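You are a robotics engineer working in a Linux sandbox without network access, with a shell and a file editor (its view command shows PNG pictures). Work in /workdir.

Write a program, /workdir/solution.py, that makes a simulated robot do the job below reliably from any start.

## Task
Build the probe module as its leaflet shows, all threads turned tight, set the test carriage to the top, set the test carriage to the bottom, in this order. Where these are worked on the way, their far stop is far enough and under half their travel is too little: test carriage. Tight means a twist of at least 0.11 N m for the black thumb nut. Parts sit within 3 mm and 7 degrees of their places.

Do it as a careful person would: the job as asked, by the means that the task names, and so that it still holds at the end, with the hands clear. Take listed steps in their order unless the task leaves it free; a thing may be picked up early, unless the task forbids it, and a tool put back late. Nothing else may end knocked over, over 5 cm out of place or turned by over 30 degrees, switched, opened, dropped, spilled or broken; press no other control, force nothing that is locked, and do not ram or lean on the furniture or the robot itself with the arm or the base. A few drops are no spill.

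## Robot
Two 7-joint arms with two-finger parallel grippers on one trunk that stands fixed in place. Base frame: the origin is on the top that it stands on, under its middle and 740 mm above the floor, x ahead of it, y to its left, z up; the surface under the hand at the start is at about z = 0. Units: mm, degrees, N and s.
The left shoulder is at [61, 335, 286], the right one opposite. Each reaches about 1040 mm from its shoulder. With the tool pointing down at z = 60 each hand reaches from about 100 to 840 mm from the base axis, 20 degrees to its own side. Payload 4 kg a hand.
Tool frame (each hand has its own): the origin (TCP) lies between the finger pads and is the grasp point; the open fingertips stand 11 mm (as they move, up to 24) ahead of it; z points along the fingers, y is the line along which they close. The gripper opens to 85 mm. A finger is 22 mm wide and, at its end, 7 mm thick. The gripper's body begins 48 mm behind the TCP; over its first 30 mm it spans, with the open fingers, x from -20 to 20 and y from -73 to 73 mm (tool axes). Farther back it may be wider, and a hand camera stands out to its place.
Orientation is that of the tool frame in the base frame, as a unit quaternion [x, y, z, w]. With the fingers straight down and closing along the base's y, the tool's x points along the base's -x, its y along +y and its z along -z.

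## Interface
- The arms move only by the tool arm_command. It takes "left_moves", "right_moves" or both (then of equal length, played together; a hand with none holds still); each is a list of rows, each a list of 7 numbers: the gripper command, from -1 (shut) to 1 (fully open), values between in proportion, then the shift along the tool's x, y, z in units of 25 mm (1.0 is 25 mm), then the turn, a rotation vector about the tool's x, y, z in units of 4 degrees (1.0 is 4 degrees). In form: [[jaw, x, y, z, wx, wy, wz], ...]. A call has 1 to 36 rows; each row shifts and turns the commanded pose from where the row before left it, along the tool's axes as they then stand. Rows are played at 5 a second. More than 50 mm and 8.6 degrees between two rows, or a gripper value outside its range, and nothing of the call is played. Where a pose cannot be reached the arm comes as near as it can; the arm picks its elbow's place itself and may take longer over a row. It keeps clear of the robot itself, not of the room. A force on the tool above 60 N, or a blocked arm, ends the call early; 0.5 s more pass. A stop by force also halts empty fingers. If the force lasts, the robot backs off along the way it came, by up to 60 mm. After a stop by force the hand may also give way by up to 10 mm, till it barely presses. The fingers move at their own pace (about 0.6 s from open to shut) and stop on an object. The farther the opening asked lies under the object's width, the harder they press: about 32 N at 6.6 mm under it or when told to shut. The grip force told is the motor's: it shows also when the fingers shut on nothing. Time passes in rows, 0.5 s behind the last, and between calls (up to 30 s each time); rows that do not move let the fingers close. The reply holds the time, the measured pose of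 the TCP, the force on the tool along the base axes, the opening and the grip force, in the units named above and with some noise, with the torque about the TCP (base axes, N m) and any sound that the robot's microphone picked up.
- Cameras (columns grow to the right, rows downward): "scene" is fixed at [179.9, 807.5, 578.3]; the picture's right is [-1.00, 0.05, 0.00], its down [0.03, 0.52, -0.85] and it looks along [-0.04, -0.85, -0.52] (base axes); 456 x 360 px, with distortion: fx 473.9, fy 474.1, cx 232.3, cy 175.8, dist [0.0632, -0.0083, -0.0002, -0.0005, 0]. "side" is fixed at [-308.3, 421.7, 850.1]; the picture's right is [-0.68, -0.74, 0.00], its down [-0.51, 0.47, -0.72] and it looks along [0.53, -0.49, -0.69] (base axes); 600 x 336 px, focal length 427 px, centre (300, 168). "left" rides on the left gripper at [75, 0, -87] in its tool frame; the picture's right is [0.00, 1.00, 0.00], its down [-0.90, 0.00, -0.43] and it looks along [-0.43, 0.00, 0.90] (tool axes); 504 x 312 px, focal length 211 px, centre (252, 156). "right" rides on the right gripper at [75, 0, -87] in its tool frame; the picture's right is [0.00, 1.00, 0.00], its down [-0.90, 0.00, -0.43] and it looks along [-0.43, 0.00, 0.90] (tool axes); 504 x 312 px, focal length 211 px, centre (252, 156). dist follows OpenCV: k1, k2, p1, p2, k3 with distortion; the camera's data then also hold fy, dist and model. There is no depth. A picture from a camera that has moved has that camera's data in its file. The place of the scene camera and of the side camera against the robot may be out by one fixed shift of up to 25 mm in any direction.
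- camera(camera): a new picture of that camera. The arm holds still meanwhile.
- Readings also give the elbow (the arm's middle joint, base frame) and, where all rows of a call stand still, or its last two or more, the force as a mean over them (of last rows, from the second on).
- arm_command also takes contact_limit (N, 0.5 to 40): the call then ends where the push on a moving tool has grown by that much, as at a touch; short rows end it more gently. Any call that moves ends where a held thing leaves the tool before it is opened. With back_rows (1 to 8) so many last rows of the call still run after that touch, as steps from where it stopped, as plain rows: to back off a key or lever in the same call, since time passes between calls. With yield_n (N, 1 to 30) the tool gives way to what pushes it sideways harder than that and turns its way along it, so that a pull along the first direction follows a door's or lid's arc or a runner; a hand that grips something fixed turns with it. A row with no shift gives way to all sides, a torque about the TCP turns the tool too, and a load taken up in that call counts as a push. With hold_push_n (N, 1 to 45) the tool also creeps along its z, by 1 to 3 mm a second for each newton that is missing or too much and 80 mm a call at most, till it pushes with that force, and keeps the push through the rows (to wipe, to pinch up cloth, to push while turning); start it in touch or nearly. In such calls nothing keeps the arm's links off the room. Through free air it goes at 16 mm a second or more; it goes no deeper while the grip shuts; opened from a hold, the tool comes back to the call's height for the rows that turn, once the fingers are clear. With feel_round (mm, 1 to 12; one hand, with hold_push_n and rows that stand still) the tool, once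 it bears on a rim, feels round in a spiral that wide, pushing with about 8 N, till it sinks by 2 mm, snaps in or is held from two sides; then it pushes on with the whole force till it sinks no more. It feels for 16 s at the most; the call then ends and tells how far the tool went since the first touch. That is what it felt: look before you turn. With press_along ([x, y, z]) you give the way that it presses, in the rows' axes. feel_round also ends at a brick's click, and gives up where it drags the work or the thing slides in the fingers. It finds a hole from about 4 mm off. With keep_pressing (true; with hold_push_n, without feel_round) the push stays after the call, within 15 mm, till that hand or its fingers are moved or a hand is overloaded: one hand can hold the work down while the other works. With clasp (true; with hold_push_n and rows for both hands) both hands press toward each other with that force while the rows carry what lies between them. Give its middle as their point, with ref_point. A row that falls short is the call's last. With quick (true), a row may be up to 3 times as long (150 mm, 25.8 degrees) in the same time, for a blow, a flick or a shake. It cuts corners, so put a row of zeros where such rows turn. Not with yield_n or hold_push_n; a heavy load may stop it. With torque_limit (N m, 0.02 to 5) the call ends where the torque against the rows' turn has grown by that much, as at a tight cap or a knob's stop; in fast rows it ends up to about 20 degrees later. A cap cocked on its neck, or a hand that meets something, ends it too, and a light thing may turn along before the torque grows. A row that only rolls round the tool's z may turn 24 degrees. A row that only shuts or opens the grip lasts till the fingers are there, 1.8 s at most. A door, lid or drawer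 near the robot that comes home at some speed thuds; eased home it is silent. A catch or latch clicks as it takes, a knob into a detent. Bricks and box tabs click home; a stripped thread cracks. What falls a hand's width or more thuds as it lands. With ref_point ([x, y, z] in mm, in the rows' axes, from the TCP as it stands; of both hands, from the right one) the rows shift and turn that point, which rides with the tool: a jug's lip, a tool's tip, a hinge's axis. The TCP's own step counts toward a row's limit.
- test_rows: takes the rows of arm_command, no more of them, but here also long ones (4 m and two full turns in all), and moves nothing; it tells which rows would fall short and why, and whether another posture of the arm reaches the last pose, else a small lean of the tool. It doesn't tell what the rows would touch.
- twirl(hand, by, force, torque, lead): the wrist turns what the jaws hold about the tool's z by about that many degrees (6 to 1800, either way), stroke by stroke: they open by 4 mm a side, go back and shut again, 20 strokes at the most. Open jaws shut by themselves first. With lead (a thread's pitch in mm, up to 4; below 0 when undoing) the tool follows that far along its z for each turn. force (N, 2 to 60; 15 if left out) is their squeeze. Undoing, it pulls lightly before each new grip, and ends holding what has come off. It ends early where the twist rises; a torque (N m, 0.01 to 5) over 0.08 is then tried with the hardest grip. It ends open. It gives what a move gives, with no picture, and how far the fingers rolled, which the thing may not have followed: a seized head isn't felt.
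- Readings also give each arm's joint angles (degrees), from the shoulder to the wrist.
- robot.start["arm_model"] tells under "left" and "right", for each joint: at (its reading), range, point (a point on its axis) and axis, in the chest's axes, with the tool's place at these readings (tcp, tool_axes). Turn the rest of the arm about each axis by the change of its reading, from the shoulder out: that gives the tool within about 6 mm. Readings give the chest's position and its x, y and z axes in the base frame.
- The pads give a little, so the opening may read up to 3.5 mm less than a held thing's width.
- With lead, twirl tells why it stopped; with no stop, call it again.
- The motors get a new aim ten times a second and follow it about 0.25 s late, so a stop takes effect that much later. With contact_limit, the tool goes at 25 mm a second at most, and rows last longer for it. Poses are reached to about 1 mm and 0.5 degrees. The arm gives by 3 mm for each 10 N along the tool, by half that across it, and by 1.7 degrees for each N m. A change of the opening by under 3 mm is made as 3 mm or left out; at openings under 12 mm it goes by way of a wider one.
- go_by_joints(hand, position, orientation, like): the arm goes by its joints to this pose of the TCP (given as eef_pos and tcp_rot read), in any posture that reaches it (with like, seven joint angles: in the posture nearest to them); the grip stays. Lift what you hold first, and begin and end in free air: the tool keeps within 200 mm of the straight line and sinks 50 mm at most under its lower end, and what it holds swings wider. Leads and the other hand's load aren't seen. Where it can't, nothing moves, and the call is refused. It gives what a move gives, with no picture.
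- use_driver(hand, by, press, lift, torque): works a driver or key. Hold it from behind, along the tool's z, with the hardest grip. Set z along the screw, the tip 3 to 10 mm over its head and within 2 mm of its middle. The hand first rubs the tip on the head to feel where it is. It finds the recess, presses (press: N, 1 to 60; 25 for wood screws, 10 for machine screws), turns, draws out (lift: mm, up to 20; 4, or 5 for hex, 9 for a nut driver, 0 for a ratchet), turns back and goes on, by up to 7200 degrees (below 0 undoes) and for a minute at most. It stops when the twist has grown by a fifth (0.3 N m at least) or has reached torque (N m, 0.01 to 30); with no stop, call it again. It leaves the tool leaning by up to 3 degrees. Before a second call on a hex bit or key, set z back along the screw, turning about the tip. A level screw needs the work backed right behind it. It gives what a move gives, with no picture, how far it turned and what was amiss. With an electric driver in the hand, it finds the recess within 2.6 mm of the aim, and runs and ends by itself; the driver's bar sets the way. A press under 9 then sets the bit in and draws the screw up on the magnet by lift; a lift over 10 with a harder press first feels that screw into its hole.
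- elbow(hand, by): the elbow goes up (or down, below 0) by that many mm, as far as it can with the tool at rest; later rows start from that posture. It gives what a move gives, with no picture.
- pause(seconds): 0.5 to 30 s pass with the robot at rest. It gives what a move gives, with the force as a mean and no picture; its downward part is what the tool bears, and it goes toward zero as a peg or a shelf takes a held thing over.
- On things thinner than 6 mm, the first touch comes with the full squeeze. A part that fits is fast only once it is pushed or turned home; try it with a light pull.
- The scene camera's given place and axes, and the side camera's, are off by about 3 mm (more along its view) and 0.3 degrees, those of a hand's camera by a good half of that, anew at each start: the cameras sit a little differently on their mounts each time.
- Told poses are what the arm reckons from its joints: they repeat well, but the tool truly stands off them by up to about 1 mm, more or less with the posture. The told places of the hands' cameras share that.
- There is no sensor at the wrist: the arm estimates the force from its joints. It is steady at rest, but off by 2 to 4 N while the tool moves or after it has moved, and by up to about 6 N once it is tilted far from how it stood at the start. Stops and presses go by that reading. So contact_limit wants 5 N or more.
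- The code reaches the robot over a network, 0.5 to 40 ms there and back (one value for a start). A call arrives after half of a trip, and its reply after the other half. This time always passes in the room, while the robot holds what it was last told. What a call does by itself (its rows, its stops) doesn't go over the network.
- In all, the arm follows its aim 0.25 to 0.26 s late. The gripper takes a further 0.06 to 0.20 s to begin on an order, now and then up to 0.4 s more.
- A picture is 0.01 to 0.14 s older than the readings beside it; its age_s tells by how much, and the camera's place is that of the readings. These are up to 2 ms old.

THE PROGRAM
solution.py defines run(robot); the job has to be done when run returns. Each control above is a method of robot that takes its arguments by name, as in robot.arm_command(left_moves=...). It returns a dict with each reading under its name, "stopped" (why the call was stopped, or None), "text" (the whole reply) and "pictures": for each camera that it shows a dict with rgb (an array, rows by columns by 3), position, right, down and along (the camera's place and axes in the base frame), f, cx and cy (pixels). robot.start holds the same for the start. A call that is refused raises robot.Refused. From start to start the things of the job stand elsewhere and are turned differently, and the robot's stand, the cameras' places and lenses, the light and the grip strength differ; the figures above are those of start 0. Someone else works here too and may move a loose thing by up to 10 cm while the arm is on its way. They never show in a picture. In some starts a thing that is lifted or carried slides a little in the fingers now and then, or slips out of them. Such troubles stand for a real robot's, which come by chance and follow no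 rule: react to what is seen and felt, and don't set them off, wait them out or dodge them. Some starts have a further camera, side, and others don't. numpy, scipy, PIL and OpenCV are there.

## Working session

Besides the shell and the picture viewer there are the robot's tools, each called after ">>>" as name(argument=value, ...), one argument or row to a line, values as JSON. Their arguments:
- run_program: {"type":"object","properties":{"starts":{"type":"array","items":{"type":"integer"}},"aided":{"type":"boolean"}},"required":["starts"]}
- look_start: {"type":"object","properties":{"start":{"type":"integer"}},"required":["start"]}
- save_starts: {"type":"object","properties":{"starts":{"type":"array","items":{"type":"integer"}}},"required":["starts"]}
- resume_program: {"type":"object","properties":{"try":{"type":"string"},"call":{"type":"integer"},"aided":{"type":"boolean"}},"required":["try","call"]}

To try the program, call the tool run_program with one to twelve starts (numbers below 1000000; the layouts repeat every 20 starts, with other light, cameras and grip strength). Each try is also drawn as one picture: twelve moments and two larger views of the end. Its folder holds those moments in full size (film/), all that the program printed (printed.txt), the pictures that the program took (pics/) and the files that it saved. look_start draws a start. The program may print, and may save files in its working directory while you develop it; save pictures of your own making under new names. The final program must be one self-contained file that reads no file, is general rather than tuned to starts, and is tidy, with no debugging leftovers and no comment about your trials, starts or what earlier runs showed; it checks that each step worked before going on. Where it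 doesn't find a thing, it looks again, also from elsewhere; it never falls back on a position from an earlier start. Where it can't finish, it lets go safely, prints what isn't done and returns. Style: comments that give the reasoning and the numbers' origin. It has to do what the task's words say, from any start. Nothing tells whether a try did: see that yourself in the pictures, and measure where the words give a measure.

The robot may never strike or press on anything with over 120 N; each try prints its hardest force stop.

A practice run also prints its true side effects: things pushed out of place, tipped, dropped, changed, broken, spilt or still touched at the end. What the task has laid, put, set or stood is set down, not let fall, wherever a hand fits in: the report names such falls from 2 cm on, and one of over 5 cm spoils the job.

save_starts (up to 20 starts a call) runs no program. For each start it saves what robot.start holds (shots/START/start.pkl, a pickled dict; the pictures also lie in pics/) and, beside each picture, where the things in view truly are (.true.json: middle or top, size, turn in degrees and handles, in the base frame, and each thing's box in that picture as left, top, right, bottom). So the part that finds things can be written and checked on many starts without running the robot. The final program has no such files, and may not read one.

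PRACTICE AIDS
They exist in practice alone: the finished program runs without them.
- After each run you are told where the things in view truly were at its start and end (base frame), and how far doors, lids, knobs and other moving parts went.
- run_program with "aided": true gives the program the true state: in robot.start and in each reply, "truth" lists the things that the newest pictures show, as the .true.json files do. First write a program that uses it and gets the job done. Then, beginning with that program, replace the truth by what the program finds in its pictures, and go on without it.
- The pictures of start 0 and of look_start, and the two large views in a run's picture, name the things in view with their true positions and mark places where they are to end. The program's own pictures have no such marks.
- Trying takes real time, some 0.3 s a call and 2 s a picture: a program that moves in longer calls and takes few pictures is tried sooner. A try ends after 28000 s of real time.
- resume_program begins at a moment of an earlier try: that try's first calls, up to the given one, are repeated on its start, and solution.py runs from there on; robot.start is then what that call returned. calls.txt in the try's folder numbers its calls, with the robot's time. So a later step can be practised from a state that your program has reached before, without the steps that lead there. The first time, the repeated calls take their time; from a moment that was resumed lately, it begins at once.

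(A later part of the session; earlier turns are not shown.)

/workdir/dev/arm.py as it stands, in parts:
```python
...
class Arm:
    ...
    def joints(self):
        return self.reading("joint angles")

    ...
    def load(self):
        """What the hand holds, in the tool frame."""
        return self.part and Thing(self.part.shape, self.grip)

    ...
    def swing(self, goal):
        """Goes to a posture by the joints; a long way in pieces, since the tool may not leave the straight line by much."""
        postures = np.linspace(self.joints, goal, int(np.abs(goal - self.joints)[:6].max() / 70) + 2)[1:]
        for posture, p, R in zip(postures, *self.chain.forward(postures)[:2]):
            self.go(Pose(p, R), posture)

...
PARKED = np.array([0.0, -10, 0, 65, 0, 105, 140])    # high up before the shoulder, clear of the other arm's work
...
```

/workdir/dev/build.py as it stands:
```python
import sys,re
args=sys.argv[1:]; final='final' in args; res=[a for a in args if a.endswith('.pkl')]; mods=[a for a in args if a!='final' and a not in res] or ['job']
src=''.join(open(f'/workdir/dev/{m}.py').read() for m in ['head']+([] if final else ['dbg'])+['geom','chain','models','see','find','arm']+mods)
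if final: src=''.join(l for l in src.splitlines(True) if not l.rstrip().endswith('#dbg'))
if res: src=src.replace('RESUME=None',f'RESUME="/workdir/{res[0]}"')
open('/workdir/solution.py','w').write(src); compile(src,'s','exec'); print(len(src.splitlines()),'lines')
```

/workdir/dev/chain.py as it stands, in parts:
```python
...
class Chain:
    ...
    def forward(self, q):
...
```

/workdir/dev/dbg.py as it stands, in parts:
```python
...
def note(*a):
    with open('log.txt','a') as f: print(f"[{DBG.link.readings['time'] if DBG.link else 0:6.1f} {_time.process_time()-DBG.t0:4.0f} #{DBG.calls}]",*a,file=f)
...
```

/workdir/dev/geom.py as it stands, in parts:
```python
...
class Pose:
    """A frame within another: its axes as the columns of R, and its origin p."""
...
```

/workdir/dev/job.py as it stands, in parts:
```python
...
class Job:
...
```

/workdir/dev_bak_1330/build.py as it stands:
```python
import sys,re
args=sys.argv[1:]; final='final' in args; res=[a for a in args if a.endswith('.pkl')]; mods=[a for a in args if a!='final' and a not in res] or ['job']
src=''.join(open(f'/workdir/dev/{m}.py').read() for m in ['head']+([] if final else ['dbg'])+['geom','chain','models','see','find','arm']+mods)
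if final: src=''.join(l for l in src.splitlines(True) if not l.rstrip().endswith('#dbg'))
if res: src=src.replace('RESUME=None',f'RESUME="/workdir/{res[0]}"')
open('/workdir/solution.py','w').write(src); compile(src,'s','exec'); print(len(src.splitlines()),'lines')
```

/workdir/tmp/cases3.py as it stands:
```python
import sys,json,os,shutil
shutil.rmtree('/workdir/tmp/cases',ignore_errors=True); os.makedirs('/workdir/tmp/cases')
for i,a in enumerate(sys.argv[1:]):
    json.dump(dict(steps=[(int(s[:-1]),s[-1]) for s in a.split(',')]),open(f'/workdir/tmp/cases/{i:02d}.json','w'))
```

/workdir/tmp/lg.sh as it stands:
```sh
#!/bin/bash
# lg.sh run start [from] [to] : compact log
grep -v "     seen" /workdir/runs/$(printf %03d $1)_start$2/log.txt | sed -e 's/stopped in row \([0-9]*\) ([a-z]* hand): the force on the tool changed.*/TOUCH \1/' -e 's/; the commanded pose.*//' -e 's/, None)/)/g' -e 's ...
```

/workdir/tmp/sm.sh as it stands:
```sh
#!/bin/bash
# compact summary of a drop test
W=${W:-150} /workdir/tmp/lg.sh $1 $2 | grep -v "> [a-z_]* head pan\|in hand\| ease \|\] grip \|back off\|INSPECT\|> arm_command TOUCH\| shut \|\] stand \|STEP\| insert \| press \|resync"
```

```bash
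cd /workdir/tmp; python - <<'E'
import json,numpy as np
for n in range(20):
    L=json.load(open(f'leaf{n}.json'))['leaflets']; print(n,[(np.round(p[:2]).astype(int).tolist(),round(np.degrees(np.arctan2(R[1][0],R[0][0])))) for p,R in L])
E
cd ..; python tmp/cases3.py 0q,1q,2f,3f 3f,6f,1f; python dev/build.py job ft e16
```

```text
0 [([489, -201], 1), ([480, 568], -8)]
1 [([526, -202], -3), ([513, 572], -1)]
2 [([411, -253], -7), ([407, 521], 0)]
3 [([530, -267], 0), ([508, 521], -1)]
4 [([530, -215], 0), ([507, 572], -1)]
5 [([475, -211], -4), ([472, 573], -5)]
6 [([446, -231], -10), ([458, 521], 0)]
7 [([504, -184], -10), ([510, 571], -1)]
8 [([520, -230], -6), ([509, 521], 0)]
9 [([504, -186], -7), ([514, 571], -3)]
10 [([536, -222], 1), ([512, 571], -2)]
11 [([449, -172], -10), ([471, 572], -4)]
12 [([526, -156], -5), ([509, 571], 0)]
13 [([460, -221], -9), ([459, 520], 0)]
14 [([538, -202], 2), ([508, 573], 0)]
15 [([531, -246], -4), ([508, 520], 0)]
16 [([509, -201], -7), ([510, 571], 0)]
17 [([537, -184], 1), ([509, 570], 0)]
18 [([532, -177], -2), ([509, 570], 0)]
19 [([529, -206], -3)]
2568 lines
```

>>> run_program(
  starts=[22,35],
  aided=true,
)

```text
start 22: the program crashed; ended at 265 s after 139 calls; force stops 0; side effects: none; picture: runs/040_start22/film.png
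truly, at the start (base frame, mm): brass guide bush middle [384.0, 149.0, 10.0], turned -132.0 degrees; red probe plunger middle [281.0, -59.0, 28.0], turned 57.0 degrees; blue coil spring middle [196.0, 52.0, 17.0], turned -17.0 degrees; green sensor board middle [226.0, 201.0, 20.0], turned -108.0 degrees; small square motor middle [215.0, -34.0, 21.0], turned -106.0 degrees; spacer tube middle [41.0, -217.0, 29.0], turned 134.0 degrees; spacer tube middle [286.0, -107.0, 29.0], turned 178.0 degrees; white module cover middle [224.0, -238.0, 30.0], turned -32.0 degrees; yellow encoder wheel middle [131.0, -4.0, 6.0], turned -171.0 degrees; black thumb nut middle [326.0, -111.0, 7.0], turned -139.0 degrees; black thumb nut middle [203.0, -119.0, 7.0], turned 2.0 degrees; test carriage middle [315.0, 3.0, 63.0], slid to 0.0 (shut 0.0, open 150.0); probe module leaflet middle [509.0, -263.0, 133.0], turned -96.0 degrees; purple motor driver middle [305.0, 305.0, 13.0], turned -90.0 degrees; yellow fuse module middle [235.0, 305.0, 14.0], turned -90.0 degrees; wooden parts holder middle [185.0, 214.0, 12.0], turned -108.0 degrees
truly, at the end (base frame, mm): brass guide bush middle [221.0, 5.0, 55.0], turned -179.0 degrees; red probe plunger middle [220.0, 5.0, 59.0], turned 0.0 degrees; blue coil spring middle [219.0, 5.0, 92.0], turned 179.0 degrees; green sensor board middle [226.0, 201.0, 20.0], turned -108.0 degrees; small square motor middle [215.0, -34.0, 21.0], turned -106.0 degrees; spacer tube middle [41.0, -217.0, 29.0], turned 134.0 degrees; spacer tube middle [286.0, -107.0, 29.0], turned 178.0 degrees; white module cover middle [224.0, -238.0, 30.0], turned -32.0 degrees; yellow encoder wheel middle [131.0, -4.0, 6.0], turned -171.0 degrees; black thumb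 nut middle [326.0, -111.0, 7.0], turned -139.0 degrees; black thumb nut middle [203.0, -119.0, 7.0], turned 2.0 degrees; test carriage middle [315.0, 3.0, 63.0], slid to 0.0 (shut 0.0, open 150.0); wooden parts holder middle [185.0, 214.0, 12.0], turned -108.0 degrees; purple motor driver middle [305.0, 305.0, 13.0], turned -90.0 degrees; yellow fuse module middle [235.0, 305.0, 14.0], turned -90.0 degrees; white safety link middle [165.0, 305.0, 14.0], turned -90.0 degrees
truly, parts that move: test carriage slides from 0 (shut) to 150 (open) mm: 0 at the start, 0 to 0 on the way, 0 at the end
Traceback (most recent call last):
  File "solution.py", line 2558, in run
    flip(job,kind,kind.rests[0])
    ~~~~^^^^^^^^^^^^^^^^^^^^^^^^
  File "solution.py", line 2538, in flip
    plan,_=job.plan_pick(part,None); INJ.picking=True
           ~~~~~~~~~~~~~^^^^^^^^^^^
  File "solution.py", line 1835, in plan_pick
    kind, things = part.kind, self.bench.things(part)
                   ^^^^^^^^^
AttributeError: 'NoneType' object has no attribute 'kind'

start 35: the program ran to its end; ended at 851 s after 424 calls; force stops 0; side effects: none; picture: runs/040_start35/film.png
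truly, at the start (base frame, mm): brass guide bush middle [271.0, -8.0, 10.0], turned 32.0 degrees; red probe plunger middle [285.0, 46.0, 28.0], turned 78.0 degrees; blue coil spring middle [287.0, -165.0, 17.0], turned -60.0 degrees; green sensor board middle [317.0, 176.0, 20.0], turned -122.0 degrees; small square motor middle [429.0, 112.0, 21.0], turned 146.0 degrees; spacer tube middle [157.0, -50.0, 29.0], turned 175.0 degrees; spacer tube middle [368.0, -156.0, 29.0], turned 172.0 degrees; white module cover middle [343.0, -343.0, 30.0], turned -177.0 degrees; yellow encoder wheel middle [428.0, -125.0, 6.0], turned 15.0 degrees; black thumb nut middle [154.0, -230.0, 7.0], turned 27.0 degrees; black thumb nut middle [455.0, -243.0, 7.0], turned 129.0 degrees; test carriage middle [415.0, 3.0, 63.0], slid to 0.0 (shut 0.0, open 150.0); wooden parts holder middle [280.0, 199.0, 12.0], turned -122.0 degrees; probe module leaflet middle [626.0, -252.0, 133.0], turned -93.0 degrees; yellow fuse module middle [335.0, 305.0, 14.0], turned -90.0 degrees; purple motor driver middle [405.0, 305.0, 13.0], turned -90.0 degrees
truly, at the end (base frame, mm): brass guide bush middle [317.0, 57.0, 10.0], turned 35.0 degrees; red probe plunger middle [321.0, 5.0, 49.0], turned 56.0 degrees; blue coil spring middle [287.0, -165.0, 17.0], turned -60.0 degrees; green sensor board middle [340.0, 5.0, 75.0], turned -90.0 degrees; small square motor middle [429.0, 112.0, 21.0], turned 146.0 degrees; spacer tube middle [157.0, -50.0, 29.0], turned 175.0 degrees; spacer tube middle [394.0, 5.0, 84.0], turned -15.0 degrees; white module cover middle [343.0, -343.0, 30.0], turned -177.0 degrees; yellow encoder wheel middle [428.0, -125.0, 6.0], turned 15.0 degrees; black thumb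 nut middle [154.0, -230.0, 7.0], turned 27.0 degrees; black thumb nut middle [455.0, -243.0, 7.0], turned 129.0 degrees; test carriage middle [415.0, 3.0, 63.0], slid to 0.0 (shut 0.0, open 150.0); wooden parts holder middle [280.0, 199.0, 12.0], turned -122.0 degrees; white safety link middle [265.0, 305.0, 14.0], turned -90.0 degrees; yellow fuse module middle [335.0, 305.0, 14.0], turned -90.0 degrees; purple motor driver middle [405.0, 305.0, 13.0], turned -90.0 degrees
truly, parts that move: test carriage slides from 0 (shut) to 150 (open) mm: 0 at the start, 0 to 67.4 on the way, 0 at the end
```

```bash
cd /workdir; W=150 tmp/sm.sh 40 22 | tail -22; echo; W=150 tmp/sm.sh 40 35 | cut -c1-150 | head -90
```

```text
0#0] CASE {'steps': [[0, 'q'], [1, 'q'], [2, 'f'], [3, 'f']]}
33#16] nudge [0.3 0.2 9.7] [-0.6 0.8 6.8]
33#17] > arm_command the left tool went since the first touch: [-0.2, -0.3, -11.1] | stopped in row 3 (left hand): it sank and bears again, or is held
41#17] feel [0. -0.2 -1.5] [0.1 0.7 -0.2]
80#40] FLIP spring 90 25
100#49] near 0.66 [0.07 0.12 0.11] [0.67] [195.5 51.2 17. ] 0.0 -17.0 [([196, 52, 17], 0, -17.0)]
108#56] ASIDE [258. 125. 22.] 0 65 [25. 84. -60. 51. 6. 99. 115.]
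117#60] ASIDE [258. 125. 22.] 0 65 [25. 84. -60. 51. 6. 99. 115.]
123#62] down [-0.1 0.2 0.1] [-0.8 -2.3 0.7]
171#85] FOUND spring [-0.2 122.8 5.8] 96 -178 0.69 foot -1.9 level 1 next 0.69 [244.8 127.8 5.8] [([244, 127, 6], 90, 90.0)]
171#85] PLAN spring [244.8 127.8 6.1] 90 -178 0.69 right yaw 2 lean 25 open 26 cost 17.6 tipped 0 [62. 42. -46. 101. 60. 69. 47.] [([244, 127, 6], 90,
199#92] PLAN spring [244.8 127.8 6.1] 90 -178 0.69 right yaw 2 lean 25 open 26 cost 10.6 tipped 0 [62. 42. -46. 101. 60. 69. 47.] [([244, 127, 6], 90,
201#94] near 0.81 [] [0.83] [244.3 126.7 6.1] 90.0 -179.9 [([244, 127, 6], 90, 90.0)]
210#101] ASIDE [267. 125. 31.] 0 65 [26. 83. -60. 49. 5. 101. 115.]
216#105] ASIDE [267. 125. 31.] 0 65 [26. 83. -60. 49. 5. 101. 115.]
222#107] down [-0.1 0. -0.1] [-0.3 -3.7 -0.6]
226#111] PLAN spring [245. 125. 17.] 0 180 0.42 right yaw -44 lean 0 open 26 cost 2.5 tipped None [68. 33. -0. 91. 0. 56. 68.] [([245, 125, 107], 179,
232#115] PLAN spring [245. 125. 17.] 0 180 0.42 right yaw -44 lean 0 open 26 cost 0.9 tipped None [68. 33. -0. 91. 0. 56. 68.] [([245, 125, 17], 180, 
235#117] near 0.83 [] [0.83] [244.7 124.4 17. ] 0.0 -180.0 [([245, 125, 17], 180, 133.0)]
244#124] PLACE spring yaw 1 cost 1.8 [68. 23. -0. 103. 0. 54. 113.]
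265#139] CHECK spring [-0.7 0. -0.5] 0.61 0.58 else [0.7 0. 9.5] 0.19 [-0.4 0.6 -0.1] right -30 [220.1 4.9 93. ] [([219, 5, 92], 180, 179.0)]
265#139] DONE spring [([219, 5, 92], 180, 179.0)]

0#0] CASE {'steps': [[3, 'f'], [6, 'f'], [1, 'f']]}
0#0] FLIP sensor board 90 25
13#8] near 0.66 [0.06 0. 0.11 0.02 0. 0.09] [0.76] [317.9 176. 20. ] 0.0 -29.5 [([317, 176, 20], 0, -122.0)]
22#15] ASIDE [169. 94. 20.] 150 65 [87. 68. -32. 75. 60. 111. -165.]
37#20] ASIDE [169. 94. 20.] 150 65 [87. 68. -32. 75. 60. 111. -165.]
43#22] down [-0.2 0. -1.1] [-0.7 1. 0. ]
77#46] FOUND sensor board [-161. 80.9 1.7] 90 -30 0.66 foot -0.6 level 1 next 0.34 [184. 85.9 1.7] [([184, 85, 2], 90, 60.0)]
77#46] PLAN sensor board [184. 85.9 2.3] 90 150 0.66 right yaw -30 lean 45 open 50 cost 26.4 tipped None [84. 67. -50. 69. 61. 110. 14.] [([184, 85, 2
120#53] PLAN sensor board [184. 85.9 2.3] 90 150 0.66 right yaw -30 lean 45 open 50 cost 23.4 tipped None [84. 67. -50. 69. 61. 110. 14.] [([184, 85, 
123#55] near 0.44 [] [0.74] [183.6 85.5 2.3] 90.0 149.7 [([184, 85, 2], 90, 60.0)]
133#63] PLACE sensor board yaw -180 cost 7.0 [64. 33. -28. 111. 71. 66. -136.]
156#74] nudge [0.2 0.7 11.6] [-1.6 -0.9 7. ]
156#75] > arm_command the right tool went since the first touch: [-1.3, -1.8, -8.7] | stopped in row 3 (right hand): it sank and bears again, or is he
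160#75] feel [-1.4 -0.9 3.1] [-0.4 -0.8 0.7]
162#78] > arm_command the right tool went since the first touch: [-0.2, -0.9, -0.4]
179#78] feel [-1.4 -1.8 2.5] [2.8 0.4 5. ]
192#89] CHECK sensor board [-0.7 0. 0. ] 0.54 0.46 else [-0.7 0. 3. ] 0.25 [1.1 0.1 -0. ] right 120 [341.3 6. 74.6] [([341, 5, 75], 2, -89.0)]
192#89] DONE sensor board [([341, 5, 75], 2, -89.0)]
192#89] FLIP spacer tube 90 25
204#95] near 0.79 [0. 0. 0.06 0.04 0.05] [0.78] [368.2 -156.3 29. ] 0.0 172.0 [([368, -156, 29], 0, 172.0)]
212#102] ASIDE [192. -167. 22.] -60 65 [-2. 52. 19. 138. -51. 71. -163.]
213#103] REFUSED go_by_joints it found no way there; nothing moved
229#109] ASIDE [192. -167. 22.] -60 65 [-2. 52. 19. 138. -51. 71. -163.]
234#111] down [-0.1 -0.1 -0.2] [0.1 -0.5 3.4]
267#135] FOUND spacer tube [-157.3 -157.2 7.4] 93 -65 0.47 foot -1.6 level 1 next 0.23 [187.7 -152.2 7.4] [([185, -155, 7], 90, 30.0)]
267#135] PLAN spacer tube [187.7 -152.2 7.5] 90 -65 0.47 left yaw 115 lean 25 open 29 cost 19.1 tipped 0 [72. 68. 0. 27. -3. 110. -7.] [([185, -155, 7
317#141] PLAN spacer tube [187.7 -152.2 7.5] 90 -65 0.47 left yaw 115 lean 25 open 29 cost 12.2 tipped 0 [72. 68. 0. 27. -3. 110. -7.] [([185, -155, 7
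320#143] near 0.47 [] [0.47] [185.2 -153.7 7.4] 90.0 -62.2 [([185, -155, 7], 90, 30.0)]
329#150] ASIDE [203. 96. 55.] 30 65 [-20. 62. -53. 115. -8. 59. 127.]
340#155] ASIDE [203. 96. 55.] 30 65 [-20. 62. -53. 115. -8. 59. 127.]
345#157] down [-0.6 -0. -0.5] [-1.7 -0.7 0.1]
350#161] PLAN spacer tube [185. 85. 29.] 0 -150 0.42 left yaw -65 lean 0 open 29 cost 5.2 tipped None [9. 15. -63. 126. 18. 49. 161.] [([185, 85, 120]
355#164] PLAN spacer tube [185. 85. 29.] 0 -150 0.42 left yaw -65 lean 0 open 29 cost 3.9 tipped None [9. 15. -63. 126. 18. 49. 161.] [([185, 85, 29],
358#166] near 0.56 [] [0.48] [184. 86.2 29. ] 0.0 -150.0 [([185, 85, 29], 0, -74.0)]
366#173] PLACE spacer tube yaw -5 cost 1.9 [16. 26. -32. 98. 16. 61. 132.]
390#189] CHECK spacer tube [0. 0. 0.] 0.73 0.71 else [0.7 0. 3. ] 0.17 [0. 0.5 0.3] left 30 [393.5 5.5 83.2] [([394, 5, 84], 0, -15.0)]
390#189] DONE spacer tube [([394, 5, 84], 0, -15.0)]
390#189] FLIP plunger 84 19
403#195] near 0.53 [0.04 0.13 0.06 0.16 0.1 ] [0.55] [284.4 47. 28. ] 0.0 78.0 [([285, 46, 28], 0, 78.0)]
412#202] ASIDE [249. 125. 22.] 0 65 [13. 59. -17. 92. -13. 89. 157.]
418#206] ASIDE [209. 125. 22.] 0 65 [14. 57. -18. 100. -14. 83. 158.]
423#208] down [0.7 -0.4 0.4] [-1.6 0.2 -1.5]
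452#228] FOUND plunger [-160.2 119.8 7.1] 81 0 0.5 foot -1.1 level 1 next 0.33 [184.8 124.8 7.1] [([185, 125, 8], 82, 102.0)]
452#228] PLAN plunger [184.8 124.8 7.9] 84 0 0.5 left yaw 180 lean 19 open 32 cost 9.3 tipped 0 [35. 22. 0. 119. -13. 56. -26.] [([185, 125, 8], 82, 1
471#232] PLAN plunger [184.8 124.8 7.9] 84 0 0.5 left yaw 180 lean 19 open 32 cost 8.2 tipped 0 [35. 22. 0. 119. -13. 56. -26.] [([185, 125, 8], 82, 1
473#234] near 0.59 [] [0.61] [184. 125.7 7.4] 84.4 -1.4 [([185, 125, 8], 82, 102.0)]
482#241] ASIDE [202. 125. 58.] 0 65 [14. 52. -19. 102. -16. 86. 156.]
482#241] REFUSED go_by_joints it found no way there; nothing moved
486#242] REFUSED go_by_joints it found no way there; nothing moved
486#242] TROUBLE go_by_joints was refused: it found no way there; nothing moved
487#243] ASIDE [200. 94. 58.] 30 65 [-20. 62. -53. 116. -9. 59. 127.]
497#247] ASIDE [200. 94. 58.] 30 65 [-20. 62. -53. 116. -9. 59. 127.]
502#249] down [-0.1 -0.4 -1.7] [-2.4 -0.1 -1.3]
507#253] PLAN plunger [184.8 84.9 28. ] 0 -150 0.42 left yaw -68 lean 0 open 32 cost 5.7 tipped None [8. 15. -64. 125. 18. 49. 165.] [([185, 85, 120],
512#256] PLAN plunger [184.8 84.9 28. ] 0 -150 0.42 left yaw -68 lean 0 open 32 cost 4.6 tipped None [8. 15. -64. 125. 18. 49. 165.] [([184, 85, 28], 
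514#258] near 0.69 [] [0.63] [183.6 85.3 28. ] 0.0 -150.0 [([184, 85, 28], 0, -4.0)]
523#265] PLACE plunger yaw -8 cost 3.3 [14. 20. -41. 108. 16. 58. 126.]
547#280] CHECK plunger [0. 0. 0.] 0.19 0.13 else [0. 0. 23.] 0.14 [0.1 0.6 -0.3] left 30 [320.2 5.4 58.5] [([321, 5, 49], 0, 56.0)]
550#283] CHECK plunger [0. 0. 0.] 0.18 0.12 else [0. 0. 23.] 0.19 [0.1 0.5 -0.1] left 30 [320.2 5.4 58.5] [([321, 5, 49], 0, 56.0)]
550#283] TROUBLE the plunger fell
578#300] FOUND plunger [-23.7 -0.1 47.4] 4 120 0.47 foot 19.3 level 0 next 0.34 [321.3 4.9 47.4] [([321, 5, 49], 0, 56.0)]
578#300] PLAN plunger [321.3 4.9 47.4] 4 120 0.47 none [([321, 5, 49], 0, 56.0)]
618#316] FOUND plunger [-24. -0.6 47.6] 4 61 0.5 foot 19.4 level 0 next 0.33 [321. 4.4 47.6] [([321, 5, 49], 0, 56.0)]
618#316] PLAN plunger [321. 4.4 47.6] 4 61 0.5 none [([321, 5, 49], 0, 56.0)]
618#316] CARRIAGE (65,) left 90 20 [84. -63.3 65.5] 24 3.7 [55. 54. 0. 49. 11. 93. 34.]
649#327] moved 65.2 False [-5. 0.3 -0.1] 16.1
649#328] truth [([415, 3, 128], None, None, 65.1)]
654#335] truth [([415, 3, 128], None, None, 65.3)]
683#353] FOUND plunger [-24.2 0.4 116. ] 1 0 0.55 foot 87.9 level 0 next 0.46 [320.8 5.4 116. ] [([321, 5, 116], 0, 56.0)]
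683#353] CARRIAGE (0,) left 90 20 [84. -63.3 65.5] 24 5.0 [55. 52. 0. 41. 12. 103. 36.]
719#366] moved 0.0 False [-2.6 0.4 9.4] 16.1
719#367] truth [([415, 3, 63], None, None, -0.0)]
726#375] truth [([415, 3, 63], None, None, 0.0)]
726#375] PLAN plunger [320.8 5.4 116. ] 1 0 0.55 left yaw 150 lean 1 open 32 cost 2.6 tipped None [51. 17. 0. 93. -1. 70. -20.] [([321, 5, 49], 0, 56.
732#379] PLAN plunger [320.8 5.4 116. ] 1 0 0.55 left yaw 150 lean 1 open 32 cost 0.6 tipped None [51. 17. 0. 93. -1. 70. -20.] [([321, 5, 49], 0, 56.
735#381] near 0.22 [] [0.03] [320.7 5.3 116. ] 0.6 0.0 [([321, 5, 49], 0, 56.0)]
760#396] FOUND plunger [-23.4 -1.1 47.2] 7 120 0.55 foot 19.0 level 0 next 0.38 [321.6 3.9 47.2] [([321, 5, 49], 0, 56.0)]
760#396] PLAN plunger [321.6 3.9 47.2] 7 120 0.55 none [([321, 5, 49], 0, 56.0)]
818#412] FOUND plunger [-24.2 -0.8 47.7] 5 61 0.58 foot 19.4 level 0 next 0.35 [320.8 4.2 47.7] [([321, 5, 49], 0, 56.0)]
818#412] PLAN plunger [320.8 4.2 47.7] 5 61 0.58 none [([321, 5, 49], 0, 56.0)]
818#412] CLEAR guide bush [271. -7. 10.]
847#419] near 0.19 [-0. 0. 0.1 0.03 0.06] [-0.03] [270.6 -7.5 10. ] 0.0 0.0 [([298, 30, 10], 0, 35.0)]
847#420] FAILED plunger practice: too many calls
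```

```bash
cd /workdir; cat > dev/e17.py <<'E'

def run(robot):
    job=Job(robot); arm=job.arms[0]; job.arms[1].swing(PARKED)
    def go(q,pieces=1):
        q=np.array(q,float); a=arm.joints; t=job.link.readings['time']
        try:
            for s in np.linspace(a,q,pieces+1)[1:]:
                p,R=arm.chain.forward(s)[:2]; arm.go(Pose(p[0],R[0]),s)
            note('ok ',a.round(),q,arm.joints.round(),round(job.link.readings['time']-t,1))
        except Trouble as e: note('NO ',a.round(),q)
    P=list(PARKED[:6])
    go(P+[-26]); go(P+[156]); go(P+[-26],2); go(P+[120]); go(P+[-26],2); go(P+[-160]); go(P+[-26],2)
    A=[35,22,0,119,-13,56,-26]
    job.arms[0].swing(np.array([20,-5,0,100,-13,70,-26.]))
    B=[6,15,0,112,-23,61,-19]
    go(B,2); go([9,35,-20,105,-9,74,157]); go(B,2); go([9,35,-20,105,-9,74,157],2); go(B,2); go([-32,45,-55,115,5,57,123]); go(B,2)
E
python dev/build.py job e17
```

```text
2474 lines
```

>>> run_program(
  starts=[35],
)

```text
start 35: the program ran to its end; ended at 130 s after 25 calls; force stops 0; side effects: none; picture: runs/041_start35/film.png
truly, at the start (base frame, mm): brass guide bush middle [271.0, -8.0, 10.0], turned 32.0 degrees; red probe plunger middle [285.0, 46.0, 28.0], turned 78.0 degrees; blue coil spring middle [287.0, -165.0, 17.0], turned -60.0 degrees; green sensor board middle [317.0, 176.0, 20.0], turned -122.0 degrees; small square motor middle [429.0, 112.0, 21.0], turned 146.0 degrees; spacer tube middle [157.0, -50.0, 29.0], turned 175.0 degrees; spacer tube middle [368.0, -156.0, 29.0], turned 172.0 degrees; white module cover middle [343.0, -343.0, 30.0], turned -177.0 degrees; yellow encoder wheel middle [428.0, -125.0, 6.0], turned 15.0 degrees; black thumb nut middle [154.0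, -230.0, 7.0], turned 27.0 degrees; black thumb nut middle [455.0, -243.0, 7.0], turned 129.0 degrees; test carriage middle [415.0, 3.0, 63.0], slid to 0.0 (shut 0.0, open 150.0); wooden parts holder middle [280.0, 199.0, 12.0], turned -122.0 degrees; probe module leaflet middle [626.0, -252.0, 133.0], turned -93.0 degrees; yellow fuse module middle [335.0, 305.0, 14.0], turned -90.0 degrees; purple motor driver middle [405.0, 305.0, 13.0], turned -90.0 degrees
truly, at the end (base frame, mm): brass guide bush middle [271.0, -8.0, 10.0], turned 32.0 degrees; red probe plunger middle [285.0, 46.0, 28.0], turned 78.0 degrees; blue coil spring middle [287.0, -165.0, 17.0], turned -60.0 degrees; green sensor board middle [317.0, 176.0, 20.0], turned -122.0 degrees; small square motor middle [429.0, 112.0, 21.0], turned 146.0 degrees; spacer tube middle [157.0, -50.0, 29.0], turned 175.0 degrees; spacer tube middle [368.0, -156.0, 29.0], turned 172.0 degrees; white module cover middle [343.0, -343.0, 30.0], turned -177.0 degrees; yellow encoder wheel middle [428.0, -125.0, 6.0], turned 15.0 degrees; black thumb nut middle [154.0, -230.0, 7.0], turned 27.0 degrees; black thumb nut middle [455.0, -243.0, 7.0], turned 129.0 degrees; test carriage middle [415.0, 3.0, 63.0], slid to 0.0 (shut 0.0, open 150.0); wooden parts holder middle [280.0, 199.0, 12.0], turned -122.0 degrees; purple motor driver middle [405.0, 305.0, 13.0], turned -90.0 degrees; yellow fuse module middle [335.0, 305.0, 14.0], turned -90.0 degrees; white safety link middle [265.0, 305.0, 14.0], turned -90.0 degrees
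truly, parts that move: test carriage slides from 0 (shut) to 150 (open) mm: 0 at the start, 0 to 0 on the way, 0 at the end
```

```bash
cd /workdir; tmp/lg.sh 41 35
```

```text
15#3] ok [25. 13. -18. 84. 4. 84. 136.] [0. -10. 0. 65. 0. 105. -26.] [-3. -10. -2. 65. -0. 105. -26.] 8.9
24#4] ok [-3. -10. -2. 65. -0. 105. -26.] [0. -10. 0. 65. 0. 105. 156.] [4. -10. 2. 65. 1. 105. 155.] 9.8
35#6] ok [4. -10. 2. 65. 1. 105. 155.] [0. -10. 0. 65. 0. 105. -26.] [-3. -10. -2. 65. -1. 105. -25.] 10.6
43#7] ok [-3. -10. -2. 65. -1. 105. -25.] [0. -10. 0. 65. 0. 105. 120.] [4. -10. 3. 65. 0. 105. 119.] 8.0
52#9] ok [4. -10. 3. 65. 0. 105. 119.] [0. -10. 0. 65. 0. 105. -26.] [-2. -10. -1. 65. -0. 105. -26.] 8.8
59#10] ok [-2. -10. -1. 65. -0. 105. -26.] [0. -10. 0. 65. 0. 105. -160.] [-3. -10. -2. 65. -1. 105. -159.] 7.5
68#12] ok [-3. -10. -2. 65. -1. 105. -159.] [0. -10. 0. 65. 0. 105. -26.] [3. -10. 2. 65. 0. 105. -26.] 8.2
72#15] ok [17. -5. -3. 100. -13. 70. -26.] [6. 15. 0. 112. -23. 61. -19.] [6. 15. 0. 112. -23. 61. -19.] 2.3
82#16] ok [6. 15. 0. 112. -23. 61. -19.] [9. 35. -20. 105. -9. 74. 157.] [9. 35. -20. 105. -9. 74. 156.] 9.6
92#18] ok [9. 35. -20. 105. -9. 74. 156.] [6. 15. 0. 112. -23. 61. -19.] [6. 15. 0. 112. -23. 61. -19.] 10.3
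103#20] ok [6. 15. 0. 112. -23. 61. -19.] [9. 35. -20. 105. -9. 74. 157.] [8. 35. -21. 105. -9. 74. 156.] 10.3
113#22] ok [8. 35. -21. 105. -9. 74. 156.] [6. 15. 0. 112. -23. 61. -19.] [8. 15. 2. 112. -24. 61. -18.] 10.3
121#23] ok [8. 15. 2. 112. -24. 61. -18.] [-32. 45. -55. 115. 5. 57. 123.] [-32. 46. -56. 115. 6. 57. 122.] 7.8
129#25] ok [-32. 46. -56. 115. 6. 57. 122.] [6. 15. 0. 112. -23. 61. -19.] [4. 15. -3. 112. -22. 60. -20.] 8.6
```

```bash
cd /workdir && python dev/build.py && wc -l dev/*.py solution.py && cat dev/arm.py
```

```text
2458 lines
   341 dev/arm.py
    45 dev/base0.py
     6 dev/build.py
    65 dev/chain.py
    47 dev/dbg.py
    13 dev/e1.py
    35 dev/e10.py
    36 dev/e11.py
    19 dev/e12.py
    30 dev/e13.py
    16 dev/e14.py
    25 dev/e15.py
    40 dev/e16.py
    16 dev/e17.py
    43 dev/e2.py
    29 dev/e3.py
    34 dev/e4.py
    10 dev/e5.py
   101 dev/e6.py
    13 dev/e7.py
    11 dev/e8.py
    15 dev/e9.py
     2 dev/ed.py
   465 dev/find.py
    70 dev/ft.py
   253 dev/geom.py
    13 dev/head.py
   892 dev/job.py
    91 dev/kin.py
   166 dev/models.py
   216 dev/see.py
   136 dev/shape.py
  2458 solution.py
  5752 total

# ----------------------------------------------------------------------------- the arms

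GIVE = 0.3    # mm that the arm gives for each newton along the tool


class Trouble(Exception):
    """A step did not go as planned."""


class Dropped(Trouble):
    """A part is not where the hand had it or left it; it has fallen from its last known pose."""

    def __init__(self, part):
        super().__init__(f"the {part.kind.name} fell")
        self.part = part


class Refused(Trouble):
    """The robot would not do as it was asked, and has not moved."""


class Blocked(Trouble):
    """No way was found to do something, and nothing has been moved."""


class Lost(Trouble):
    """A part is nowhere to be seen, so trying again is no use."""


class Link:
    """The robot and its latest readings."""

    def __init__(self, robot):
        self.robot, self.start, self.readings = robot, robot.start, robot.start

    def call(self, control, **arguments):
        try:
            self.readings = getattr(self.robot, control)(**arguments)
        except self.robot.Refused as refusal:
            raise Refused(f"{control} was refused: {refusal}") from None
        return self.readings["stopped"]


class Arm:
    """One arm with its hand and camera."""

    FAST = (45, 8)    # mm and degrees a row, just under the controller's limit

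    def __init__(self, link, name):
        self.link, self.name = link, name
        start = link.start
        self.chain = Chain(start["arm_model"][name], np.array(start["chest position"], float))
        self.side = np.sign(self.chain.shoulder[1])
        self.asked = 85.0    # the opening last asked for
        self.part = self.grip = None    # what the hand holds, and its pose in the tool frame
        self.busy = False    # whether it is out over the bench
        self.balked = []    # the postures that it failed to get to
        self.aim = self.pose    # the pose last commanded, which rows count from
        picture = start["pictures"][name]
        self.nominal = self.pose.inverse @ self.told(picture)
        self.mount = camera_mount([picture], self.nominal)

    def reading(self, what):
        return np.array(self.link.readings[f"{self.name}_{what}"], float)

    @property
    def pose(self):
        return Pose(self.reading("eef_pos"), Rotation.from_quat(self.reading("tcp_rot")).as_matrix())

    @property
    def joints(self):
        return self.reading("joint angles")

    @property
    def force(self):
        return self.reading("wrist_force")

    @property
    def opening(self):
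        return float(self.reading("gripper_width"))

    @property
    def hand(self):
        return gripper(int(np.clip(round(self.opening), 0, 85)))

    @staticmethod
    def told(picture):
        axes = np.array([picture["right"], picture["down"], picture["along"]]).T
        return Pose(picture["position"], Rotation.from_matrix(axes).as_matrix())

    @property
    def load(self):
        """What the hand holds, in the tool frame."""
        return self.part and Thing(self.part.shape, self.grip)

    def look(self):
        picture = self.link.robot.camera(camera=self.name)["pictures"][self.name]
        tool = self.told(picture) @ self.nominal.inverse
        view = View(picture, tool @ self.mount, [Thing(self.hand, tool)])
        view.tool = tool
        return view

    def play(self, poses, rest=1, **options):
        """One row to each pose, then rows that stand still, so that the readings after them are settled."""
        jaw, rows = self.asked / 42.5 - 1, []
        for pose in poses:
            step = self.aim.inverse @ pose
            twist = Rotation.from_matrix(step.R).as_rotvec(degrees=True)
            rows.append([jaw, *(step.p / 25).round(6).tolist(), *(twist / 4).round(6).tolist()])
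            self.aim = pose
        rows += [[jaw, 0, 0, 0, 0, 0, 0]] * rest
        for first in range(0, len(rows), 36):
            stopped = self.call("arm_command", **{f"{self.name}_moves": rows[first:first + 36]}, **options)
            if stopped:
                return stopped
        return None

    def call(self, control, **arguments):
        before = self.pose
        stopped = self.link.call(control, **arguments)
        if stopped:
            self.aim = self.pose
        if self.part and ("left the tool" in (stopped or "") or self.opening < width(self.part.kind, self.grip) - 5):
            # A call ends where the load leaves the hand; if this one did not, it had left before.
            part, self.part, self.aim = self.part, None, self.pose
            part.pose = (self.pose if stopped else before) @ self.grip
            raise Dropped(part)
        return stopped

    def slide(self, *stations, pace=FAST):
        """Goes straight from station to station through free air."""
        for _ in range(2):
            poses = [self.aim]
            for station in stations:
                poses += poses[-1].way_to(station, *pace)
            stopped = self.play(poses[1:])
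            if stopped:
                raise Trouble(f"the {self.name} arm was stopped: {stopped}")
            if np.linalg.norm(self.pose.p - self.aim.p) < 2:
                return
            # After a push, the pose that rows count from is not exactly known; in free air it is the measured one.
            note('   resync',(self.pose.p-self.aim.p).round(1))  #dbg
            self.aim, stations = self.pose, stations[-1:]
        if np.linalg.norm(self.pose.p - stations[-1].p) > 5:
            raise Trouble(f"the {self.name} arm fell short")

    def feel_to(self, *legs, limit=8):
        """Goes along legs (a pose, and mm a row to there) till it touches something; tells whether it did."""
        poses = [self.aim]
        for station, step in legs:
            poses += poses[-1].way_to(station, step, 8)
        return bool(self.play(poses[1:], contact_limit=limit))

    def press(self, force, rows=5, **options):
        """Pushes straight down with this force."""
        if self.pose.tilt < 178:
            options["press_along"] = (-UP @ self.aim.R).tolist()
        self.play([], rest=rows, hold_push_n=force, **options)
        self.aim = self.pose.shifted(-GIVE * max(self.force[2], 0) * UP)

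    def ease(self):
        """Takes all strain off, so that the hand does not spring when it opens: it is told to be where it is."""
        before = self.pose, self.force  #dbg
        self.go(self.pose, self.joints)
        self.play([])
        note('  ease',(self.pose.p-before[0].p).round(1),before[1],self.force)  #dbg

    def go(self, pose, posture):
        stopped = self.call("go_by_joints", hand=self.name, position=pose.p.tolist(),
                            orientation=Rotation.from_matrix(pose.R).as_quat().tolist(), like=posture.tolist())
        if stopped:
            raise Trouble(f"the {self.name} arm was stopped: {stopped}")
        self.aim = pose

    def swing(self, goal):
        """Goes to a posture by the joints; a long way in pieces, since the tool may not leave the straight line by much."""
        postures = np.linspace(self.joints, goal, int(np.abs(goal - self.joints)[:6].max() / 70) + 2)[1:]
        for posture, p, R in zip(postures, *self.chain.forward(postures)[:2]):
            self.go(Pose(p, R), posture)

    def set_opening(self, opening):
        self.asked = float(opening)
        return self.play([], rest=2)

    def limbs(self, postures):
        """Balls of about LIMB mm along the upper arm, the forearm and the wrist, for each posture."""
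        tcp, tool, points, _ = self.chain.forward(postures)
        corners = [points[:, 1], points[:, 3], points[:, 5], tcp - 190 * tool[:, :, 2]]
        shares = [np.linspace(0.4, 1, 6), np.linspace(0.15, 1, 7), np.linspace(0.25, 1, 4)]
        return np.concatenate([a[:, None] + t[:, None] * (b - a)[:, None] for a, b, t in zip(corners, corners[1:], shares)], 1)

    def as_things(self):
        """The arm as it stands, for the other one to keep clear of."""
        balls = self.limbs(self.joints)[0]
        limbs = Shape([rod(50, z - 45, z + 45, at=(x, y)) for x, y, z in balls], 100)
        return [Thing(limbs, Pose()), Thing(self.hand, self.pose)]


# ----------------------------------------------------------------------------- planning moves

# The radii of the balls along an arm; it is thickest at the elbow and at the wrist.
LIMB = np.array([50, 50, 50, 50, 56, 64, 56, 48, 46, 46, 46, 46, 50, 44, 40, 40, 40])
SPARE = 15.0    # the gap that is kept on the way from place to place
ROOM = 8.0    # and at the places where such a way begins or ends
LOOSE_TOP = 52.0    # loose things are up to 61 mm high and may have been moved anywhere; with SPARE, the hand passes over them all
PARKED = np.array([0.0, -10, 0, 65, 0, 105, 140])    # high up before the shoulder, clear of the other arm's work
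SWIVELS = np.arange(-75.0, 76, 15)    # of the elbow about the line from shoulder to wrist; 0 is elbow up


def limb_gaps(arm, postures, things):
    balls = arm.limbs(postures)
    gap = balls[..., 2].copy()
    for thing in things:
        if thing.shape.radius > 40:
            gap = np.minimum(gap, thing.distance(balls))
    return (gap - LIMB).min(1)


def reach(arm, routes, things):
    """For each route (a list of tool poses), the posture to begin it in, and a cost in seconds; inf where there is none.

    Rows are played with the least motion of the joints, so that is how each route is followed, from every swivel.
    """
    p = np.repeat([[pose.p for pose in route] for route in routes], len(SWIVELS), 0)
    R = np.repeat([[pose.R for pose in route] for route in routes], len(SWIVELS), 0)
    first, error = arm.chain.postures(p[:, 0], R[:, 0], np.tile(SWIVELS, len(routes)))

    def strain_in(q, error):
        slack = np.minimum(q - arm.chain.range[:, 0], arm.chain.range[:, 1] - q).min(1)
        gap = limb_gaps(arm, q, things)
        good = (error < 2) & (slack > 4) & (q[:, 3] > 20) & (gap > 8)
        return np.where(good, 0.4 * np.maximum(15 - slack, 0) + 0.15 * np.maximum(30 - gap, 0), np.inf)

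    q, strain = first.copy(), strain_in(first, error)
    for leg in range(1, p.shape[1]):
        steps = int(np.linalg.norm(p[:, leg] - p[:, leg - 1], axis=1).max() / 40) + 1
        for share in np.arange(1, steps + 1) / steps:
            if (on := np.isfinite(strain)).any():
                q[on], error = arm.chain.settle(q[on], p[on, leg - 1] + share * (p[on, leg] - p[on, leg - 1]), R[on, leg])
                strain[on] = np.maximum(strain[on], strain_in(q[on], error))
    cost = strain + np.tile(np.abs(SWIVELS), len(routes)) / 30 + np.abs(first - arm.joints).max(1) / 40
    for posture in arm.balked:
        cost += 15 * (np.abs(first - posture).max(1) < 20)
    best = np.arange(len(routes)) * len(SWIVELS) + cost.reshape(len(routes), -1).argmin(1)
    return first[best], cost[best]


def hand_gaps(shape, poses, things, load=None, floor=0.0):
    """The gap between the hand (and a `load` in its frame) and the floor or the nearest thing, at each tool pose."""
    gap = np.minimum(clearance(shape, poses, things), [(pose @ shape.skin)[:, 2].min() - floor for pose in poses])
    if load:
        gap = np.minimum(gap, hand_gaps(load.shape, [pose @ load.pose for pose in poses], things, floor=floor))
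    return gap


def gaps(arm, postures, things):
    """The gap between the arm, with its hand and load, and the nearest thing, in each posture."""
    tools = [Pose(p, R) for p, R in zip(*arm.chain.forward(postures)[:2])]
    return np.minimum(hand_gaps(arm.hand, tools, things, arm.load, LOOSE_TOP), limb_gaps(arm, postures, things))


def way_is_clear(arm, a, b, things):
    """Whether the arm passes from one posture to another, all joints moving evenly, with SPARE mm to spare."""
    postures = np.linspace(a, b, int(np.abs(b - a).max() / 3) + 3)
    gap, height = gaps(arm, postures, things), arm.chain.forward(postures)[0][:, 2]
    # An end that is nearer than that to something is left or reached without coming nearer still.
    steps = 0.5 * np.arange(len(gap))
    wanted = np.minimum(SPARE, np.minimum(gap[0] + steps, gap[-1] + steps[::-1]) - 1)
    return bool((gap >= wanted).all() and height.min() > min(height[0], height[-1]) - 40)


def travel(arm, goal, things):
    """Takes the arm to a posture: directly, or else by the shortest clear way through postures scattered above the line."""
    start = arm.joints
    if not way_is_clear(arm, start, goal, things):
        random = np.random.default_rng(len(arm.balked))
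        seeds = start + np.clip(random.uniform(-0.5, 1.5, (60, 1)), 0, 1) * (goal - start)
        tcp, tool = arm.chain.forward(seeds)[:2]
        shifts = random.uniform([-150, -150, 40], [100, 150, 280], (60, 3)) * random.uniform(0.3, 1, (60, 1))
        spares, _ = arm.chain.settle(seeds, tcp + shifts, tool, rounds=8)
        spares = np.vstack([spares, PARKED, [*PARKED[:6], start[6]], [*PARKED[:6], goal[6]]])
        spares = np.clip(spares, arm.chain.range[:, 0] + 4, arm.chain.range[:, 1] - 4)
        nodes = np.vstack([start, goal, spares[gaps(arm, spares, things) > SPARE]])
        # A stop on the way takes as long as 25 degrees of swing.
        lengths = cdist(nodes, nodes, "chebyshev") + 0.2 * cdist(nodes, nodes) + 25
        lengths[0, 1] = lengths[1, 0] = np.inf
        clear = lru_cache(None)(lambda i, j: way_is_clear(arm, nodes[i], nodes[j], things))
        while True:
            before = dijkstra(lengths, indices=1, return_predecessors=True)[1]
            if before[0] < 0:
                raise Trouble(f"there is no clear way for the {arm.name} arm")
            way = [0]
            while way[-1] != 1:
                way.append(before[way[-1]])
            blocked = next(((i, j) for i, j in zip(way, way[1:]) if not clear(i, j)), None)
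            if not blocked:
                break
            lengths[blocked] = lengths[blocked[::-1]] = np.inf
        for i in way[1:-1]:
            arm.swing(nodes[i])
    arm.swing(goal)



# A way of doing something: its cost in seconds, the tool poses that it passes, and the opening of the fingers meanwhile.
Option = namedtuple("Option", "cost route opening")
Plan = namedtuple("Plan", "cost route opening arm posture")
TIGHT = 0.8    # the least gap that the hand may be planned to pass with


def along(route):
    return route[:1] + [pose for a, b in zip(route, route[1:]) for pose in a.way_to(b, 15, 10)]


def cheapest(options, arms, things, further=None):
    """The cheapest option that one of the arms can follow with its hand clear, or None; `further` tells further costs."""
    best, worthwhile = None, np.inf
    options = sorted(options, key=lambda option: option.cost)
    for first in range(0, len(options), 48):
        batch = []
        for opening in {option.opening for option in options[first:first + 48]}:
            alike = [option for option in options[first:first + 48] if option.opening == opening and option.cost < worthwhile]
            if alike:
                batch += compress(alike, hand_gaps(gripper(opening), [option.route[-1] for option in alike], things) > TIGHT)
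        plans = []
        for arm in arms if batch else ():
            postures, costs = reach(arm, [option.route for option in batch], things)
            plans += [(option, Plan(option.cost + cost + 3 * (not arm.busy), option.route, option.opening, arm, posture))
                      for option, posture, cost in zip(batch, postures, costs) if np.isfinite(cost)]
        for option, plan in sorted(plans, key=lambda pair: pair[1].cost):
            if best and plan.cost >= best.cost or option.cost >= worthwhile:
                continue
            hand, poses = gripper(plan.opening), along(plan.route)
            gap = clearance(hand, poses, things)
            if gap.min() > TIGHT and gap[0] > ROOM and hand_gaps(hand, poses, []).min() > TIGHT:
                cost = plan.cost + np.interp(gap.min(), [0, 3, 7], [12, 3, 0]) + (further(plan.arm, plan) if further else 0)
                if cost < (best.cost if best else np.inf):
                    # A dearer option is not likely to save more than half of what this one costs in getting there.
                    best, worthwhile = plan._replace(cost=cost), (option.cost + cost) / 2
    return best
```

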